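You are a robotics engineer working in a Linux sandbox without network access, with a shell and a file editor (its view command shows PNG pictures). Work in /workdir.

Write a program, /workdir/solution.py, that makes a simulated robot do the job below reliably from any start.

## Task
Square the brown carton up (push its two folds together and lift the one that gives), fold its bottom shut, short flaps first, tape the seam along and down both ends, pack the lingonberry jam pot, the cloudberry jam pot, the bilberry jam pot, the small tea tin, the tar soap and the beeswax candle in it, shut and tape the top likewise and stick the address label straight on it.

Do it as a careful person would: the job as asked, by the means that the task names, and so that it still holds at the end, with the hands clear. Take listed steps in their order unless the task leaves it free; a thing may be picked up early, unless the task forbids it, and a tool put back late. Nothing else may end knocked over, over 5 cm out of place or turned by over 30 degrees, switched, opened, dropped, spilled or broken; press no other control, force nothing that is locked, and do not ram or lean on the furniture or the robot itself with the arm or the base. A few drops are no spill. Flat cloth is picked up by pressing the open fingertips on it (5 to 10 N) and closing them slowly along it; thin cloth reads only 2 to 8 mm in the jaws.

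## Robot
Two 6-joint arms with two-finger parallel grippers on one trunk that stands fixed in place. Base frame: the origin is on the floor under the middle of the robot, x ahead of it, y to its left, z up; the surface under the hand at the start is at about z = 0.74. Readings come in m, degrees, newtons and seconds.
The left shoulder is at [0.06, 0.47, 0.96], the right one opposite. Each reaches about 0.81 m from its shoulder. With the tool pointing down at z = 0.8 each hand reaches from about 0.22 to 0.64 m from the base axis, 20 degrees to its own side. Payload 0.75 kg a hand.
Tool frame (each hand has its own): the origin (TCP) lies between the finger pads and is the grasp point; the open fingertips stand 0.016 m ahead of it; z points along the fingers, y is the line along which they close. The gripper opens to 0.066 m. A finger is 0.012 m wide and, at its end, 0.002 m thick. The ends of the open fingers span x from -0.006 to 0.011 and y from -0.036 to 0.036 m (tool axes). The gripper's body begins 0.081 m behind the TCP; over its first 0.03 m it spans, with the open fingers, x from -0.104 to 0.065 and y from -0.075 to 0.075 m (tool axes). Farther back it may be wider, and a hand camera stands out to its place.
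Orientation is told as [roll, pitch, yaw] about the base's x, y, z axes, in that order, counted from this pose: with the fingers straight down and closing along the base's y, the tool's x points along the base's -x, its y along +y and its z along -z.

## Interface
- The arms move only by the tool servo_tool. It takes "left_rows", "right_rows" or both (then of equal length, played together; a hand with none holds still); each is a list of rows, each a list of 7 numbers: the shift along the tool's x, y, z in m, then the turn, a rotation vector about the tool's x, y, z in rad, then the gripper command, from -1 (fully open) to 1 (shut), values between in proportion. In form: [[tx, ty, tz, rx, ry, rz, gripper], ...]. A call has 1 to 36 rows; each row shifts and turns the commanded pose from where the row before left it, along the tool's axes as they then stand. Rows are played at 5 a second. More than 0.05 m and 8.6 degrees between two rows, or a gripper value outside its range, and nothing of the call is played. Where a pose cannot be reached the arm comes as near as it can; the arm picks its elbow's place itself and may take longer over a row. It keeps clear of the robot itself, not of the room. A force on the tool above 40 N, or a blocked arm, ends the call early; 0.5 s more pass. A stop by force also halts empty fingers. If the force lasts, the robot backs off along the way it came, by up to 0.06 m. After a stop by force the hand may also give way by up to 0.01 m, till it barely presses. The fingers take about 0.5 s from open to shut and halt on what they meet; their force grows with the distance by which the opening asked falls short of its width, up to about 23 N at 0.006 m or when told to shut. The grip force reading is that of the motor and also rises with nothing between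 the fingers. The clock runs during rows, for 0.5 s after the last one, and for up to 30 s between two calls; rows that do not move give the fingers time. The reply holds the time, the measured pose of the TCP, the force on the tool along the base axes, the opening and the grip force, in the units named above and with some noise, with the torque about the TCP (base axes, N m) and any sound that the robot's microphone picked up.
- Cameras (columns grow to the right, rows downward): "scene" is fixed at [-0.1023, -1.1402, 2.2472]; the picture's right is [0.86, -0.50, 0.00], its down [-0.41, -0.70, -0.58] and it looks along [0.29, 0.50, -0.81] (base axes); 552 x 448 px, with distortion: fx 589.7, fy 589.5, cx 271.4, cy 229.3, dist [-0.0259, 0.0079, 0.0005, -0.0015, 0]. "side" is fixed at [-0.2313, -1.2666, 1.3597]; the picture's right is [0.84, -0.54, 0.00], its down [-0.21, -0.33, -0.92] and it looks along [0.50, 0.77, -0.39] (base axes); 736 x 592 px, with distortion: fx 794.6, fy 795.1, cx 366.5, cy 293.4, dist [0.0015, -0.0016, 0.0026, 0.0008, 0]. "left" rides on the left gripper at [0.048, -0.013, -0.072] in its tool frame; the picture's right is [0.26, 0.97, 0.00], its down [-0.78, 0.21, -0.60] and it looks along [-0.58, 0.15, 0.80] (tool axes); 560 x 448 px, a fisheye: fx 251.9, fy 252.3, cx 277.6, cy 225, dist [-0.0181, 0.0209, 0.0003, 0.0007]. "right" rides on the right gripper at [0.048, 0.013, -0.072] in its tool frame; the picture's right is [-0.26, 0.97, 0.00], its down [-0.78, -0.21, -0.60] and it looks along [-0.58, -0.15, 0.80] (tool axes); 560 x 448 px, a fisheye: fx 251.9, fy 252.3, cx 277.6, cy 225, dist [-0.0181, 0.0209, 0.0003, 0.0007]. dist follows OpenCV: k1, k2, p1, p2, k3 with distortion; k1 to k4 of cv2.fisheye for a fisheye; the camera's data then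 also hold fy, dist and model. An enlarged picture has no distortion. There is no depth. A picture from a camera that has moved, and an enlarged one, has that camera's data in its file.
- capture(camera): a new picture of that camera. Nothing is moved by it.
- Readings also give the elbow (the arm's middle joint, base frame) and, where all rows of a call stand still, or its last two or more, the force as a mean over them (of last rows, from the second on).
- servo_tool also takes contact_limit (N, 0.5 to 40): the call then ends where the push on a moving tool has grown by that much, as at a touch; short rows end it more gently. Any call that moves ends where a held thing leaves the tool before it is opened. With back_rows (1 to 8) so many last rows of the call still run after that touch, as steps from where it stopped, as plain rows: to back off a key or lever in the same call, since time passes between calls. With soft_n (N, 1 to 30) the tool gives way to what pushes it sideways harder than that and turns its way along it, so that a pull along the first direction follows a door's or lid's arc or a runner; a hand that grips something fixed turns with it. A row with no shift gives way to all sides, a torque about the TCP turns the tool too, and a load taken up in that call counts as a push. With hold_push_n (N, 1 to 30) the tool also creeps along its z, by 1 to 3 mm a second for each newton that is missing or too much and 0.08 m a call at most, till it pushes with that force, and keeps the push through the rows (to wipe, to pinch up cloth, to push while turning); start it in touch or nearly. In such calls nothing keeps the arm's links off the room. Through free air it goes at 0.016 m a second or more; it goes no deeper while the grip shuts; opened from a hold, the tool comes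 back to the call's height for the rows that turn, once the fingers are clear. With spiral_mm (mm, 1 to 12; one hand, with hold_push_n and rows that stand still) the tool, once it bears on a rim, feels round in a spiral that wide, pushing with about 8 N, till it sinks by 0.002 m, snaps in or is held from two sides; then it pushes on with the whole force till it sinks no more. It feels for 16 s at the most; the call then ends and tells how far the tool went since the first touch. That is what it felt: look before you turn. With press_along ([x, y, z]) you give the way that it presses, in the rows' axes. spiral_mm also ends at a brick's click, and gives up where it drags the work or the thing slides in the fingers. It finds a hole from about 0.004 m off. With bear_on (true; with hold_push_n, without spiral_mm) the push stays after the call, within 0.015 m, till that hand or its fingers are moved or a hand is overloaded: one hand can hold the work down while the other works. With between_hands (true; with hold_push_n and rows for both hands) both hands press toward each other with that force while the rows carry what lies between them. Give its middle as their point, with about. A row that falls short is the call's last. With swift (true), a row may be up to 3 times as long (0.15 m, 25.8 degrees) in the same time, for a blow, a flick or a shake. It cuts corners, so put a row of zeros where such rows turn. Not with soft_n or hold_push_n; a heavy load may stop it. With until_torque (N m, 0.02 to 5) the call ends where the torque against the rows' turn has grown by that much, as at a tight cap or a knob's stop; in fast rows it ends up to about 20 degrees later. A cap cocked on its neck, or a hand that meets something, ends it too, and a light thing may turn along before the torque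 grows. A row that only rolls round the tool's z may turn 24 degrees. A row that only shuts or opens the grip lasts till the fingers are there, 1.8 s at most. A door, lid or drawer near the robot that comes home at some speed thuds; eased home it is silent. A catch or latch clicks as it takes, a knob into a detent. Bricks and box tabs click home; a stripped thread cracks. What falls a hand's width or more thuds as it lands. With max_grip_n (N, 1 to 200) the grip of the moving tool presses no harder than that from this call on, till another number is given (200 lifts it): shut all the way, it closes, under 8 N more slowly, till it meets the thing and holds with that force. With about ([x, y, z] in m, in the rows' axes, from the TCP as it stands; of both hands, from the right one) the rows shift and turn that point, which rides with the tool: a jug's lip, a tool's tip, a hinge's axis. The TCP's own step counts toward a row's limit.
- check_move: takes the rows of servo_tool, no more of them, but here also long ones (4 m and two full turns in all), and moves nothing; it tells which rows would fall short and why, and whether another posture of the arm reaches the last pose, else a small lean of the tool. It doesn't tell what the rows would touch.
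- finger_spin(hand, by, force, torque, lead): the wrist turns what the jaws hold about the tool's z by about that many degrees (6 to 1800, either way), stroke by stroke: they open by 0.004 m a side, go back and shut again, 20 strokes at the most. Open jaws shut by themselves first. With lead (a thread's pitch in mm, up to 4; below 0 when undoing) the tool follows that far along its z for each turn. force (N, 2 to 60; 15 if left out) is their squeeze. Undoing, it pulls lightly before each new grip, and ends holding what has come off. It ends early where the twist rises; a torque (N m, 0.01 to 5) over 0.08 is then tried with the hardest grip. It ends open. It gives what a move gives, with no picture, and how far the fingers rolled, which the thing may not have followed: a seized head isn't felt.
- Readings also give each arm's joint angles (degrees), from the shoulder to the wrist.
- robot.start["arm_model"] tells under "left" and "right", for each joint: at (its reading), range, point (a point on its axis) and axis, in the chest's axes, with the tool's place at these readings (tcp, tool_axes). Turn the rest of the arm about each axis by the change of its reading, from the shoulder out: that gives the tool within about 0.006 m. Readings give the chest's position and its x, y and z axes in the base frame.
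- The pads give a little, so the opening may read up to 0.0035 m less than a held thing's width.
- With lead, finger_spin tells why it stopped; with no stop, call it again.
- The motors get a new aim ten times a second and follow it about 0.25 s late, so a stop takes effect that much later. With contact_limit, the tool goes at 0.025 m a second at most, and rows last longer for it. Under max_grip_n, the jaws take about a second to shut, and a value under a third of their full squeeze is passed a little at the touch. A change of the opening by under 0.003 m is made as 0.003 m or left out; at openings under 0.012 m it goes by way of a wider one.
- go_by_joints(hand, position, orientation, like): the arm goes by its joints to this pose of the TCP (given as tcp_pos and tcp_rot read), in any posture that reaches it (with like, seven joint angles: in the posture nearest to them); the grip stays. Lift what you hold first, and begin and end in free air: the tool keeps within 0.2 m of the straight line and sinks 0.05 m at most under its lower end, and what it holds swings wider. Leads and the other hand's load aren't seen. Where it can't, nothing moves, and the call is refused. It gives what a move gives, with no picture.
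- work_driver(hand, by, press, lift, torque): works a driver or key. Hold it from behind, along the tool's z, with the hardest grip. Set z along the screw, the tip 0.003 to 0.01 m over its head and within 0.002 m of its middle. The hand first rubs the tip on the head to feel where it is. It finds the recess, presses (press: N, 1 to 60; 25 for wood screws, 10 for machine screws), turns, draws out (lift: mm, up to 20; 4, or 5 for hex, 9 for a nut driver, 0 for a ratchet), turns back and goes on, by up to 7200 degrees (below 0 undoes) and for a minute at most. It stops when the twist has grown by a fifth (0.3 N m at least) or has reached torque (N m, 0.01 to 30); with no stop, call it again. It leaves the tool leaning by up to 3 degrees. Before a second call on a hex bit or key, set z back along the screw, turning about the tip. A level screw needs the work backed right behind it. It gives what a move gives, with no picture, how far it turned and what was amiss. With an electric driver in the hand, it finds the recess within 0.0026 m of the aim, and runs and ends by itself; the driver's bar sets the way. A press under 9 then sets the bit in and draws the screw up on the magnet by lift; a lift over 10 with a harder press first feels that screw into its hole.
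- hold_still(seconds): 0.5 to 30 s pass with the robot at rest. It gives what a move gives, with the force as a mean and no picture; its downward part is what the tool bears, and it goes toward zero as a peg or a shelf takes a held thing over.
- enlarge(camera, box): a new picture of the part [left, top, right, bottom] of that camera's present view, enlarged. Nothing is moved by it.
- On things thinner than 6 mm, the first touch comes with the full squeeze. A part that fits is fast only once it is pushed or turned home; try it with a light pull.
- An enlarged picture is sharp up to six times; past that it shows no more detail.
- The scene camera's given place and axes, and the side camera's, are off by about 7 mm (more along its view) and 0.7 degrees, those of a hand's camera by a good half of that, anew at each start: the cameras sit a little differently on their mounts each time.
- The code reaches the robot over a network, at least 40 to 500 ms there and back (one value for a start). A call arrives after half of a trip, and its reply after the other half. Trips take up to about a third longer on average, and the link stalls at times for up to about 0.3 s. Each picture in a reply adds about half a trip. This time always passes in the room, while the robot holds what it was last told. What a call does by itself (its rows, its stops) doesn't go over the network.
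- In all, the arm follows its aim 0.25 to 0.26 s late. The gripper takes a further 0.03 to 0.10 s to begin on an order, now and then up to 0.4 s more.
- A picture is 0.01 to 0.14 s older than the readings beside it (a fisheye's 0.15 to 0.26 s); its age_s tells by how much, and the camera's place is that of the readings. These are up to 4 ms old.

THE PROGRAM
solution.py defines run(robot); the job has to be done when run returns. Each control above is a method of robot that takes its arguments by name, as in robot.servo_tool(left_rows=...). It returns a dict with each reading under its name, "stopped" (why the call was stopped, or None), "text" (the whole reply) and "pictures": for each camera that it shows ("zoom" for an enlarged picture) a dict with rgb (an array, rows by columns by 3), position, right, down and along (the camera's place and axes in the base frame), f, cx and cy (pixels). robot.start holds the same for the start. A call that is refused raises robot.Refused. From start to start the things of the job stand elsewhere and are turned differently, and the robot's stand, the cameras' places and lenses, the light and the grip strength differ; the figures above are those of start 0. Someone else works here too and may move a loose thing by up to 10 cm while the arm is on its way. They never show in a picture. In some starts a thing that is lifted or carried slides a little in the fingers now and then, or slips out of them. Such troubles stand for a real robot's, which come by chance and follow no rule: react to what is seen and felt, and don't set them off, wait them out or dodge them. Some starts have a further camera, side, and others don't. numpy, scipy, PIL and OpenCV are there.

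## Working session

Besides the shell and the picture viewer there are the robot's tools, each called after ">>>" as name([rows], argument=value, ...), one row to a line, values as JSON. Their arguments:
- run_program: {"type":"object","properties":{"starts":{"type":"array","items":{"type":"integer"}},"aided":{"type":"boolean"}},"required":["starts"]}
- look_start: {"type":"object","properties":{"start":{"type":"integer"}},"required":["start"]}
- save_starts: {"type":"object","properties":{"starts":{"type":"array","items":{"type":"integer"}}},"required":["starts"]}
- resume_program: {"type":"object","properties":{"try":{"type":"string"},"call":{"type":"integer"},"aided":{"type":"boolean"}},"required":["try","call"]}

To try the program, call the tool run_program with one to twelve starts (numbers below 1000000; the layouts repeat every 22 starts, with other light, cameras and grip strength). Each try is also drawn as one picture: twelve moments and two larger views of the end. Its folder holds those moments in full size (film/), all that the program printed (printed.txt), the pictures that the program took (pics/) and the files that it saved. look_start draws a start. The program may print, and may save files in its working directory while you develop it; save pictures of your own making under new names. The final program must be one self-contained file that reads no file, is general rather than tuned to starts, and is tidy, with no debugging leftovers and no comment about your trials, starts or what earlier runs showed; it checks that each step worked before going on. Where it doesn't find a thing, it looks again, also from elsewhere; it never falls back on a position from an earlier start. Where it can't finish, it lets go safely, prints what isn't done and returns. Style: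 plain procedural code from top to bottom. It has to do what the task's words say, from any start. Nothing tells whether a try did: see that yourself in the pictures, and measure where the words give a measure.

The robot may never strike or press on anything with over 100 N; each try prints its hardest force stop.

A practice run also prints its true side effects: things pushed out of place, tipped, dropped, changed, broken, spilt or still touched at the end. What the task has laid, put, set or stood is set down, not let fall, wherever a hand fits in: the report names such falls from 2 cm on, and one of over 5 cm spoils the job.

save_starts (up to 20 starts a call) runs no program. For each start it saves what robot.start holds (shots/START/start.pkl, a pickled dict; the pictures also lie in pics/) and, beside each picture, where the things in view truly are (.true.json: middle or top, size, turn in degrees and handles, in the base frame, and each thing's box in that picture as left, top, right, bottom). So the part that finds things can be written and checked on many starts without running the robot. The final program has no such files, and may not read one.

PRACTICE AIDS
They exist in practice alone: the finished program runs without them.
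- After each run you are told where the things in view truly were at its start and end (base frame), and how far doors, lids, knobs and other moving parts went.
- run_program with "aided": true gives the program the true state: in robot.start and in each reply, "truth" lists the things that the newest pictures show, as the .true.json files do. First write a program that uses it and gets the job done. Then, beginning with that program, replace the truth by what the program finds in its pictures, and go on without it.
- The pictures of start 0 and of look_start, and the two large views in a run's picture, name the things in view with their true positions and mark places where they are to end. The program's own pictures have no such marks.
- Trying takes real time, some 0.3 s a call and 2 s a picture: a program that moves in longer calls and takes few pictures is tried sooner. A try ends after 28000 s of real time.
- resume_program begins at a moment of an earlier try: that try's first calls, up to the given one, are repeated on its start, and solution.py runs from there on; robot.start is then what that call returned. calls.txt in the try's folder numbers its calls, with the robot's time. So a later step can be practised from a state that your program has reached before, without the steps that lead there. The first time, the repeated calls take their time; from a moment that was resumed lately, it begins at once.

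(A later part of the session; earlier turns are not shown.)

View /workdir/v/a.png

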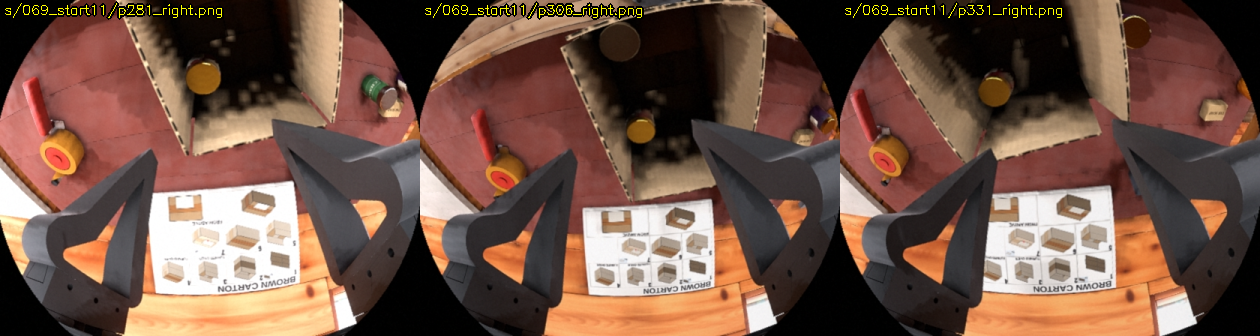

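```bash
cd /workdir; ls dev; wc -l dev/*.py; cat dev/lib.py
```

```text
build.py
carve.py
coll.py
dry.py
e.py
e_close.py
e_flip.py
e_hold.py
e_overfold.py
e_short.py
e_stand.py
e_tip2.py
flaps.py
geo.py
last.sh
lib.py
mont.py
t1.py
t2.py
t3.py
t4.py
t5.py
t6.py
tab.py
tab2.py
tv.py
   11 dev/build.py
   28 dev/carve.py
   28 dev/coll.py
   32 dev/dry.py
   30 dev/e.py
   18 dev/e_close.py
   35 dev/e_flip.py
   44 dev/e_hold.py
   19 dev/e_overfold.py
   23 dev/e_short.py
   20 dev/e_stand.py
   25 dev/e_tip2.py
   72 dev/flaps.py
   46 dev/geo.py
  172 dev/lib.py
   19 dev/mont.py
   28 dev/t1.py
   24 dev/t2.py
   25 dev/t3.py
   20 dev/t4.py
   15 dev/t5.py
   11 dev/t6.py
   14 dev/tab.py
    9 dev/tab2.py
   10 dev/tv.py
  778 total
import numpy as np, cv2, json, pickle, time
from scipy.spatial.transform import Rotation as Rot
TABLE=0.74
R0=np.diag([-1.,1.,-1.])
X,Y,Z=np.eye(3)
S={'n':0}
HANDS=('left','right')
def vec(*a): return np.array(a,float)
def unit(v): v=np.asarray(v,float); return v/np.linalg.norm(v)
def turn(axis,deg): return Rot.from_rotvec(unit(axis)*np.radians(deg)).as_matrix()
def rot_of(rpy): return Rot.from_euler('xyz',rpy,degrees=True).as_matrix()@R0
def rpy_of(R): return Rot.from_matrix(R@R0).as_euler('xyz',degrees=True)
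def rotvec(R): return Rot.from_matrix(R).as_rotvec()
def frame(z,y):
    z=unit(z); y=unit(y-(y@z)*z); return np.c_[np.cross(y,z),y,z]
def call(name,**kw):
    S['n']+=1
    r=getattr(ROBOT,name)(**kw)
    if 't' in r: S['r']={k:v for k,v in r.items() if k not in('pictures','text')}
    if r.get('truth'): S['T']={t['name'].replace('brown carton ',''):t for t in r['truth']}
    for c,p in r.get('pictures',{}).items():
        f=f"p{S['n']:03d}_{kw.get('camera')}"
        cv2.imwrite(f+'.png',p['rgb'][...,::-1]); json.dump({k:(v.tolist() if hasattr(v,'tolist') else v) for k,v in p.items() if k!='rgb'},open(f+'.json','w'))
    if name!='servo_tool': dump()
    return r
def dump():
    with open('state.pk','ab') as f: pickle.dump(S,f)
def read(h): r=S['r']; return np.array(r[h+'_tcp_pos']),rot_of(r[h+'_tcp_rot'])
def begin(robot):
    global ROBOT
    ROBOT=robot
    if RESUME:
        S.update(pickle.loads(RESUME)); return
    S['r']={k:v for k,v in robot.start.items() if k not in('pictures','text')}
    S['cams']={k:{a:b for a,b in v.items() if a!='rgb'} for k,v in robot.start['pictures'].items()}
    if robot.start.get('truth'): S['T']={t['name'].replace('brown carton ',''):t for t in robot.start['truth']}
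    for h in HANDS: S[h]=list(read(h))+[-1.]
def grip_for(gap): return float(np.clip(1-2*gap/0.066,-1,1))
def move(left=None,right=None,v=0.15,w=35,hold=1,quiet=False,**opt):
    """each hand: a list of (p,R,g) waypoints (None keeps the value)"""
    ways={h:([t] if isinstance(t,tuple) else t) for h,t in (('left',left),('right',right)) if t is not None}
    for h in ways: track(h,ways[h],verbose=False)
    m=max(len(t) for t in ways.values())
    cur={h:list(S[h]) for h in ways}; poses={h:[] for h in ways}
    for i in range(m):
        nxt={}; n=1
        for h,t in ways.items():
            wp=tuple(t[min(i,len(t)-1)])+(None,None)
            nxt[h]=[cur[h][k] if wp[k] is None else wp[k] for k in range(3)]
            n=max(n,int(np.ceil(np.linalg.norm(nxt[h][0]-cur[h][0])/(v*0.2)-1e-6)),int(np.ceil(np.degrees(np.linalg.norm(rotvec(cur[h][1].T@nxt[h][1])))/(w*0.2)-1e-6)))
        for h in ways:
            a,b=cur[h],nxt[h]; rv=rotvec(a[1].T@b[1])
            poses[h]+=[[a[0]+(b[0]-a[0])*k/n,a[1]@Rot.from_rotvec(rv*k/n).as_matrix(),b[2]] for k in range(1,n+1)]
        cur=nxt
    for h in ways: poses[h]+=[poses[h][-1]]*hold
    N=len(poses[h])
    for i in range(0,N,36):
        kw={}
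        for h in ways:
            rows=[]; a=S[h]
            for b in poses[h][i:i+36]:
                rows.append([float(x) for x in np.r_[a[1].T@(b[0]-a[0]),rotvec(a[1].T@b[1]),b[2]]]); a=b
            kw[h+'_rows']=rows
        r=call('servo_tool',**kw,**opt)
        for h in ways: S[h]=list(poses[h][i:i+36][-1])
        extra=[l for l in r['text'].split('\n') if not l.startswith(('t:','left_','right_','chest','left joints allow','right joints allow','stops so far'))]
        if extra: print('  !!',extra)
        if r['stopped'] or 'out of reach' in r['text']:
            for h in ways: S[h][:2]=read(h)
            dump()
            if 'out of reach' in r['text'] and 'short by 0.00' not in r['text']:
                for h in ways: show(h)
                raise SystemExit
            break
        dump()
    if not quiet:
        for h in ways: show(h)
    return r
def show(h):
    r=S['r']; p,R=read(h)
    print(f"[{S['n']}] {h[0]} p",p.round(3),'e',((p-S[h][0])*1000).round().astype(int),np.degrees(rotvec(R@S[h][1].T)).round(1),'F',np.round(r.get(h+'_mean force',r[h+'_force'])).astype(int),'gap',r[h+'_finger_gap'],'j',np.delete(np.round(r[h+'_joint angles']).astype(int),2))
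def snap(P,size=0.35,cams=('side','scene')):
    for c in cams:
        p=S['cams'][c]; d=np.asarray(P)-p['position']; z=d@p['along']
        u=p['cx']+p['f']*(d@p['right'])/z; v=p['cy']+p['f']*(d@p['down'])/z; k=p['f']*size/z/2
        W,H=(736,592) if c=='side' else (552,448)
        call('enlarge',camera=c,box=[int(max(0,u-k*1.2)),int(max(0,v-k)),int(min(W,u+k*1.2)),int(min(H,v+k))])
def angles():
    print('   ',{k:t['now'] for k,t in S['T'].items() if 'now' in t},{k:(t.get('centre',t.get('top')),t['yaw'],t.get('tilt')) for k,t in S['T'].items() if k in('brown carton','inside','red tape gun')})

def look_from(h,C,P,up):
    """tool pose with the camera at C looking at P; up = world direction of tool +x roughly"""
    a=vec(-0.58,0.15 if h=='left' else -0.15,0.80); o=vec(0.048,-0.013 if h=='left' else 0.013,-0.072)
    A=frame(a,np.cross(a,X)); d=unit(P-C); B=frame(d,np.cross(d,up)); R=B@A.T
    return C-R@o,R

def shoulder(h): return vec(0.06,0.47 if h=='left' else -0.47,0.96)
def forearm(h,w):
    d=w-shoulder(h); n=np.linalg.norm(d); az=np.arctan2(d[1],d[0])
    el=np.arctan2(d[2],np.hypot(d[0],d[1])); m=min(n,0.6057)
    a=np.arccos((0.3058**2+m*m-0.09)/(2*0.3058*m)); b=np.arccos((0.09+m*m-0.3058**2)/(0.6*m))
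    j2=90-np.degrees(el+a)-11.2; pitch=np.degrees(b-el)
    return n,[np.degrees(az),j2,pitch+90-j2],turn(Z,np.degrees(az))@turn(Y,pitch)
TOOL=np.c_[Z,Y,X]*vec(1,1,1)
def ikf(h,p,R):
    n,j,F=forearm(h,p-0.1997*R[:,2]); M=F.T@R
    j6=np.degrees(np.arccos(np.clip(M[0,2],-1,1))); j5=np.degrees(np.arctan2(M[1,2],-M[2,2]))
    N=(turn(X,j5)@turn(Y,j6)).T@M; j7=np.degrees(np.arctan2(N[2,1],N[1,1]))
    return n,np.r_[j,j5,j6,j7]
def ik(h,p,R):
    n,j=ikf(h,p,R); return float(round(n,3)),np.round(j).astype(int).tolist()
def swing_ways(h,p,R,g=None,flip=False,start=None,q0=None,n=10):
    p0,R_0=start or S[h][:2]
    q0=joints_near(h,p0,R_0,joints_now(h) if q0 is None else q0)[1][3:]; q1=ikf(h,p,R)[1][3:]
    if flip: q1=vec(q1[0]-180*np.sign(q1[0]),-q1[1],q1[2]-180*np.sign(q1[2]))
    w0,w1=p0-0.1997*R_0[:,2],p-0.1997*R[:,2]; out=[]
    for k in range(1,n+1):
        w=w0+(w1-w0)*k/n; q=q0+(q1-q0)*k/n
        Rk=forearm(h,w)[2]@turn(X,q[0])@turn(Y,q[1])@turn(X,q[2])@np.c_[-Z,Y,X]
        out.append((w+0.1997*Rk[:,2],Rk,g))
    assert np.allclose(out[-1][1],R,atol=1e-6)
    return out
def swing(h,p,R,g=None,flip=False,v=0.2,w=40,**k): return move(**{h:swing_ways(h,p,R,g,flip)},v=v,w=w,**k)
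def go(h,p=None,R=None,g=None,**kw): return move(**{h:(p,R,g)},**kw)
def fix(h,p,n=1):
    for _ in range(n): go(h,S[h][0]+(p-read(h)[0]),quiet=True)
    show(h)
def down(yaw=0,tilt=0,toward=0):
    return turn(turn(Z,toward)@Y,-tilt)@turn(Z,yaw)@R0
def pickplace(h,a,b,R,z=0.785,gap=0.066):
    a=vec(a[0],a[1],z); b=vec(b[0],b[1],z+0.002)
    go(h,a+0.08*Z,R,-1.,v=0.2,quiet=True); go(h,a+0.04*Z,quiet=True); e=a+0.04*Z-read(h)[0]; go(h,a+e,v=0.08)
    go(h,g=1.,hold=4,max_grip_n=12)
    move(**{h:[(a+0.1*Z,),(b+0.1*Z,),(b+0.02*Z,)]},v=0.15,quiet=True); e=b+0.02*Z-read(h)[0]; go(h,b+e,v=0.05)
    go(h,g=-1.,hold=3,max_grip_n=200,quiet=True); go(h,b+0.1*Z,quiet=True)
def carton():
    t=S['T']['brown carton']; Rz=turn(Z,t['yaw']); return vec(*t['centre'][:2],TABLE),Rz[:,0],Rz[:,1]

def ang(P=(0.42,-0.19,0.85),size=0.5,cams=('side',)):
    snap(vec(*P),size,cams); T=S['T']; b=T.get('brown carton',{})
    print('  @%d t%.0f'%(S['n'],S['r']['t']),' '.join(''.join(w[0] for w in k.split()[:2]).replace('bw','K').replace('lw','L').replace('rw','R')+'=%.0f'%t['now'] for k,t in sorted(T.items()) if 'now' in t),b.get('centre'),b.get('yaw'),b.get('tilt'))

def joints_near(h,p,R,q):
    n,j=ikf(h,p,R); best=None
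    for c in (j[3:],np.array([j[3]+180,-j[4],j[5]+180])):
        c=c.copy(); c[[0,2]]=q[[3,5]]+(c[[0,2]]-q[[3,5]]+180)%360-180
        if best is None or np.abs(c-q[3:]).sum()<np.abs(best-q[3:]).sum(): best=c
    return n,np.r_[j[:3],best]
def joints_now(h):
    q=np.delete(np.array(S['r'][h+'_joint angles'],float),2)
    return q*(vec(-1,1,1,-1,1,-1) if h=='left' else 1)
def track(h,ways,q=None,start=None,verbose=True):
    q=joints_now(h) if q is None else q; a=start or S[h][:2]; out=[]; Q=[]; N=[]
    for w in ways:
        w=tuple(w)+(None,); b=[a[0] if w[0] is None else w[0],a[1] if w[1] is None else w[1]]; rv=rotvec(a[1].T@b[1])
        for k in range(1,13):
            n,q=joints_near(h,a[0]+(b[0]-a[0])*k/12,a[1]@Rot.from_rotvec(rv*k/12).as_matrix(),q); Q.append(q); N.append(n)
        a=b
    Q=np.array(Q)
    if verbose: print('   track',h,'reach %.3f..%.3f'%(min(N),max(N)),'min',Q.min(0).astype(int),'max',Q.max(0).astype(int),'end',q.astype(int),'|j6|min',int(np.abs(Q[:,4]).min()))
    bad=max(N)>0.602 or np.abs(Q[:,[3,5]]).max()>175 or Q[:,1].max()>70 or Q[:,4].max()>126 or Q[:,4].min()<-105 or Q[:,2].max()>165
    if bad:
        print('   BAD track',h,'reach %.3f..%.3f'%(min(N),max(N)),'min',Q.min(0).astype(int),'max',Q.max(0).astype(int)); raise SystemExit
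    return q,a

GP=vec(-0.054,-0.0175,-0.008); GR0=down(180,5,0); GR=down(180,41,0); ROLLER=vec(0.1485,-0.0505,0.006)
def gunpose(c,t,lean,g=1.):
    a=np.radians(lean); gx=-Z*np.cos(a)-t*np.sin(a); gy=-t*np.cos(a)+Z*np.sin(a); G=np.c_[gx,gy,np.cross(gx,gy)]
    return c+G@(GP-ROLLER),G@GR,g
def gun():
    t=S['T'].get('red tape gun'); p,R=read('right'); G=R@GR.T
    print('   gun',t and (((np.array(t['centre'])-(p-G@GP))*1000).round(),t['yaw'],t['tilt']),'roller',(p+G@(ROLLER-GP)).round(3),[k for k in S['T'] if 'tape' in k and 'gun' not in k])
```

```bash
cd /workdir; cat dev/flaps.py; cat dev/e.py; cat dev/build.py; cat dev/dry.py
```

```text
def azim(v): return float(np.degrees(np.arctan2(v[1],v[0])))
def aim(az,pitch,roll):
    """roll 0: fisheye down, +90: fisheye to the right of the pointing direction, 180: fisheye up"""
    return down(az,90-pitch,az)@turn(Z,-roll)
def flap_point(H,n,a,r):
    t=np.radians(a); return H+r*(np.cos(t)*Z+np.sin(t)*n)+0.002*np.sin(t)*(np.sin(t)*Z-np.cos(t)*n)
LOWER=vec(0.002,0.036,0.016); UPPER=vec(0.002,-0.035,0.016); UNDER=vec(-0.004,0,0.016)
def edge_pose(H,n,a,lift=0.,over=0.022,yaw=0,side=1,pitch=None,lean=0):
    """the outer face of the lower finger lies on the flap's free edge"""
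    pitch=np.interp(a,[50,70,90],[12,26,38]) if pitch is None else pitch
    s=np.radians(21-pitch); d=turn(Z,yaw)@n; R=turn(n,lean)@aim(azim(d),pitch,90*side)
    tip=flap_point(H,n,a,0.075)+over*(np.cos(s)*d+np.sin(s)*Z)+lift*Z
    return tip-R@(LOWER*vec(1,side,1)),R,-1.
def far_pose(H,n,a,lift=0.):
    pitch=np.interp(a,[60,105],[36,64]); s=np.radians(13); R=aim(azim(-n),pitch,90)
    tip=flap_point(H,n,a,np.interp(a,[25,55],[0.075,0.058]))-np.interp(a,[15,50],[0.018,0.])*(np.cos(s)*n+np.sin(s)*Z)+lift*Z
    return tip-R@LOWER,R,-1.
def hold_pose(H,n,a,lift=0.):
    """H,n: far flap; the upper fingertip is on it"""
    R=turn(-n,16)@aim(azim(-n),np.interp(a-lift*1000,[35,60,90],[45,50,60]),90)
    return flap_point(H,n,a,0.048)+lift*Z-R@UPPER,R,-1.
def jump(h,p,R,flip=False):
    q=ikf(h,p,R)[1]
    if flip: q[3:]=q[3]-180*np.sign(q[3]),-q[4],q[5]-180*np.sign(q[5])
    like=np.insert(q*(vec(-1,1,1,-1,1,-1) if h=='left' else 1),2,0)
    S[h][:2]=p,R
    r=call('go_by_joints',hand=h,position=[float(x) for x in p],orientation=[float(x) for x in rpy_of(R)],like=[float(x) for x in like]); show(h)
def boxpose(*dry):
    if dry and 'DRY' in globals(): return dry
    T=S['T']; t=T['brown carton']; e=turn(Z,t['yaw'])@X; e=e*np.sign(e[0]); f=np.cross(Z,e)
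    c=(vec(*t['centre'])+vec(*T['back wall']['centre']))/2 if 'back wall' in T else vec(*t['centre'])+0.0765*f
    return vec(c[0],c[1],TABLE),e,f
def long_pose(H,n,a,lift=0.,yaw=0,over=None):
    d=turn(Z,yaw)@n; pitch=np.interp(a,[55,90],[10,26]); s=np.radians(20-pitch); R=aim(azim(d),pitch,180)
    over=np.interp(a,[40,60],[0.015,0.02]) if over is None else over
    tip=flap_point(H,n,a,0.075)+over/(d@n)*(np.cos(s)*d+np.sin(s)*Z)+lift*Z
    return tip-R@UNDER,R,1.
def both_pose(M,f,h,yaw=0,over=0.035):
    """left finger laid over both long flaps; M on the seam"""
    d=turn(Z,yaw)@-f; R=aim(azim(d),np.interp(h,[0,0.04],[25,21]),180); return M+over*d/(d@-f)+h*Z-R@UNDER,R,1.

def near_pose(H,n,a,lift=0.): return edge_pose(H,n,a,lift,over=np.interp(a,[0,40],[0.035,0.048]),pitch=np.interp(a,[45,60,75],[12,30,44]),lean=np.interp(a,[30,70],[0,16]))
def tip_pose(H,n,a,lift=0.,yaw=0,r=0.05):
    R=aim(azim(n)+yaw,35,180); return flap_point(H,n,a,r)+lift*Z-R@UNDER,R,1.
def roller():
    p,R=read('right'); return p+R@GR.T@(ROLLER-GP)
class Tape:
    def __init__(s,c,e): s.c,s.e,s.f=c,e,np.cross(Z,e); s.B=np.c_[e,s.f,Z]; s.off=S.get('off',np.zeros(3))
    def to(s,a,b,l,free=(1,1,1),v=0.04,n=1,gain=0.8,y=0.):
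        for k in range(n):
            go('right',*gunpose(s.c+s.B@(vec(a,y,b)+s.off),-s.e,l),v=v,w=20,quiet=True)
            at=s.B.T@(roller()-s.c); s.off=s.off-gain*(at-vec(a,y,b))*free; S['off']=s.off
        r=S['r']; print(f"[{S['n']}] want",a,b,l,'at',(at*1000).round(),'off',(s.off*1000).round(),'F',np.round(r['right_force']),'j',np.delete(np.round(r['right_joint angles']).astype(int),2))
        return at
    def at(s): return s.B.T@(roller()-s.c)
    def true(s):
        t=S['T'].get('red tape gun')
        if not t or 'DRY' in globals(): return 0.
        y=(vec(*t['centre'])-s.c)@s.f-0.1415*np.cos(np.radians(t['tilt']))
        print('   true lateral %.0f tilt %d'%(y*1000,t['tilt']),[round(v['now'],1) for k,v in S['T'].items() if k in('front bottom flap','back bottom flap')]); return y
    def roll(s,d,pts,N=1,v=0.025,hold=1,y=0.):
        """pts: (da,db,lean) cumulative shifts of the commanded roller place"""
        R=S['right'][1]; c=roller(); S['right'][0]=c-R@GR.T@(ROLLER-GP)
        ways=[gunpose(c+s.B@vec(a,y,b),-s.e,l) for a,b,l in pts]
        d=s.B@unit([d[0],0,d[1]])
        r=move(right=ways,hold_push_n=N,press_along=[float(x) for x in R.T@d],quiet=True,v=v,w=15,hold=hold)
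        p,R=S['right'][:2]; S['right'][0]=roller()-R@GR.T@(ROLLER-GP); S['off']=s.off=np.zeros(3); dump()
        print(f"[{S['n']}] roll at",(s.at()*1000).round(),'F',np.round(r['right_force']),'gap',r['right_finger_gap'],'j',np.delete(np.round(r['right_joint angles']).astype(int),2))
def press(h,d,N,ways,**k):
    r=move(**{h:ways},hold_push_n=N,press_along=[float(x) for x in S[h][1].T@d],quiet=True,**k)
    print('   press err',((read(h)[0]-S[h][0])*1000).round(),'F',np.round(r[h+'_force']))
    return r
def run(robot):
    begin(robot)
    c=vec(0.3485,-0.1285,TABLE); e=turn(Z,10)@X; f=np.cross(Z,e)
    relay=vec(0.32,0.04,0)
    def grab(h,p,R):
        swing(h,p+0.09*Z,R,-1.,quiet=True); go(h,p+0.03*Z,quiet=True); d=p+0.03*Z-read(h)[0]; go(h,p+d,v=0.08,quiet=True)
        go(h,g=1.,hold=5,max_grip_n=200); go(h,S[h][0]+0.03*Z,v=0.06,quiet=True); print('  grip',S['r'][h+'_finger_gap'],S['r'][h+'_gripper_force'])
    def drop(h,p,R,gap):
        go(h,p+0.025*Z,R,v=0.1,quiet=True); d=p+0.025*Z-read(h)[0]; go(h,p+d,v=0.05)
        go(h,g=grip_for(min(0.066,gap+0.01)),hold=3,quiet=True)
    goods=[('lingonberry jam pot',(0.592,0.039),0.063,0.048,(1,-1)),('small tea tin',(0.45,0.185),0.068,0.05,(-1,-1)),('bilberry jam pot',(0.418,0.294),0.063,0.048,(1,1)),('cloudberry jam pot',(0.418,0.371),0.063,0.048,(-1,1)),('tar soap',(0.494,0.282),0.026,0.044,(0,-1)),('beeswax candle',(0.331,0.297),0.058,0.042,(0,1))]
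    jump('left',vec(0.4,0.1,0.98),down(0)); jump('right',c+0.28*Z-0.1*Y,down(100,10,100))
    for name,xy,hgt,dia,(sa,sb) in goods:
        soap=name=='tar soap'; z=TABLE+hgt-(0.006 if soap else 0.012)
        tilt=32 if xy[0]>0.55 else 0; yaw=-39 if tilt else -86 if soap else 0
        grab('left',vec(*xy,z),down(yaw,tilt,yaw))
        Rl=down(-80,tilt,-80)
        move(left=[(vec(*xy,z+0.08),),(relay+(z+0.08)*Z,Rl)],quiet=True); drop('left',relay+(z+0.001)*Z,Rl,0.066)
        move(left=[(relay+(z+0.08)*Z,),(vec(0.36,0.24,0.92),down(-30))],quiet=True,v=0.25)
        snap(relay+0.78*Z,0.4,['side']); q=vec(*S['T'].get(name,{'centre':relay})['centre']); print(name,q)
        if 'DRY' in globals(): q=relay.copy()
        lean=28 if soap else 12; over=-0.004 if soap else 0.003; q[2]=TABLE+hgt-over
        Rp=down(100,lean,100); go('right',vec(q[0],q[1]-0.03,0.975),Rp,-1.,quiet=True,v=0.2); grab('right',q,Rp)
        az=10+90*sb; R=turn(f,-20*sa)@down(az,lean,az)
        p=c+0.048*sa*e+0.034*sb*f+((0.008+0.008+0.008+(hgt-over)*0.94) if sa else 0.004+0.014+hgt-over)*Z
        top=vec(p[0],p[1],0.935+hgt)
        move(right=[(vec(q[0],q[1]-0.02,0.935+hgt),),(top,down(100-(90 if sb<0 else 0),lean,100-(90 if sb<0 else 0))),(top,R),(p+0.1*Z,)],quiet=True,v=0.15,w=40)
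        d=p+0.1*Z-read('right')[0]; d[2]=0; drop('right',p+d*0,R,dia); snap(c+0.12*Z,0.4,['scene'])
        go('right',top,quiet=True); go('right',top,down(10,lean,10),-1.,quiet=True,w=40)
        call('capture',camera='right'); t=S['T'].get(name); print(name,t and (((vec(*t['centre'])-c)@np.c_[e,f,Z]).round(3),t.get('tilt')),S['T']['brown carton']['centre'])
import sys,pickle,glob
exp=sys.argv[1]; res=None
if len(sys.argv)>2:
    d=glob.glob(f'/workdir/runs/{sys.argv[2]}*')[0]; n=int(sys.argv[3])
    f=open(glob.glob(d+'/**/state.pk',recursive=True)[0],'rb')
    while True:
        try: S=pickle.load(f)
        except EOFError: break
        if S['n']==n: res=pickle.dumps(S)
    assert res; print(d)
open('/workdir/solution.py','w').write(f'RESUME={res!r}\n'+open('/workdir/dev/lib.py').read()+'\n'+open('/workdir/dev/flaps.py').read()+'\n'+open(exp).read())
# dry run of solution.py with an ideal robot (no physics): catches code errors and joint limits
import sys,os,numpy as np,tempfile
sys.path.insert(0,'/workdir/dev'); import coll
src=open('/workdir/solution.py').read(); os.chdir(tempfile.mkdtemp()); G={'DRY':1}; exec(src,G); S=G['S']
class Robot:
    class Refused(Exception): pass
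    def __init__(s):
        s.start=None
        if not G['RESUME']:
            import pickle; sys.path.insert(0,'/workdir/dev'); import geo
            s.start=pickle.load(open(f'/workdir/shots/{sys.argv[1]}/start.pkl','rb')); s.start['truth']=list(geo.truth(sys.argv[1]).values())
    def reply(s): return dict(S['r'],text='t:',stopped=None,pictures={})
    def servo_tool(s,left_rows=None,right_rows=None,**k):
        r=s.reply()
        for h,rows in (('left',left_rows),('right',right_rows)):
            if rows:
                p,R=S[h][:2]; q=G['joints_now'](h); best=(9,)
                for w in rows:
                    assert np.linalg.norm(w[:3])<=0.0501 and np.degrees(np.linalg.norm(w[3:6]))<=8.61 and abs(w[6])<=1
                    p=p+R@w[:3]; R=R@G['Rot'].from_rotvec(w[3:6]).as_matrix(); q=G['joints_near'](h,p,R,q)[1]
                    if 'OBST' in S:
                        B=coll.box(*S['OBST']); best=min(best,min((round(coll.dist(X,b),3),k,n) for k,X in coll.cloud((p,R,w[6]),h).items() for n,b in B.items()))
                if best[0]<0.03: print('   near',S['n'],h,*best)
                r[h+'_tcp_pos']=p; r[h+'_tcp_rot']=G['rpy_of'](R); r[h+'_joint angles']=np.insert(q*(np.array([-1,1,1,-1,1,-1]) if h=='left' else 1),2,0)
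        return r
    def go_by_joints(s,hand,position,orientation,like):
        r=s.reply(); r[hand+'_tcp_pos']=position; r[hand+'_tcp_rot']=orientation; r[hand+'_joint angles']=like; return r
    def __getattr__(s,n): return lambda **k: s.reply()
if len(sys.argv)<3 and os.environ.get('V') is None:
    G['show']=lambda h:None; G['ang']=lambda *a,**k:None
try: G['run'](Robot()); print('dry ok',S['n'])
except SystemExit: print('dry ABORT at',S['n']); import traceback; print([f'{f.name}:{f.line[:90]}' for f in traceback.extract_tb(sys.exc_info()[2]) if f.line][1:]); print([(f.name,f.lineno) for f in traceback.extract_tb(sys.exc_info()[2])][1:])
```

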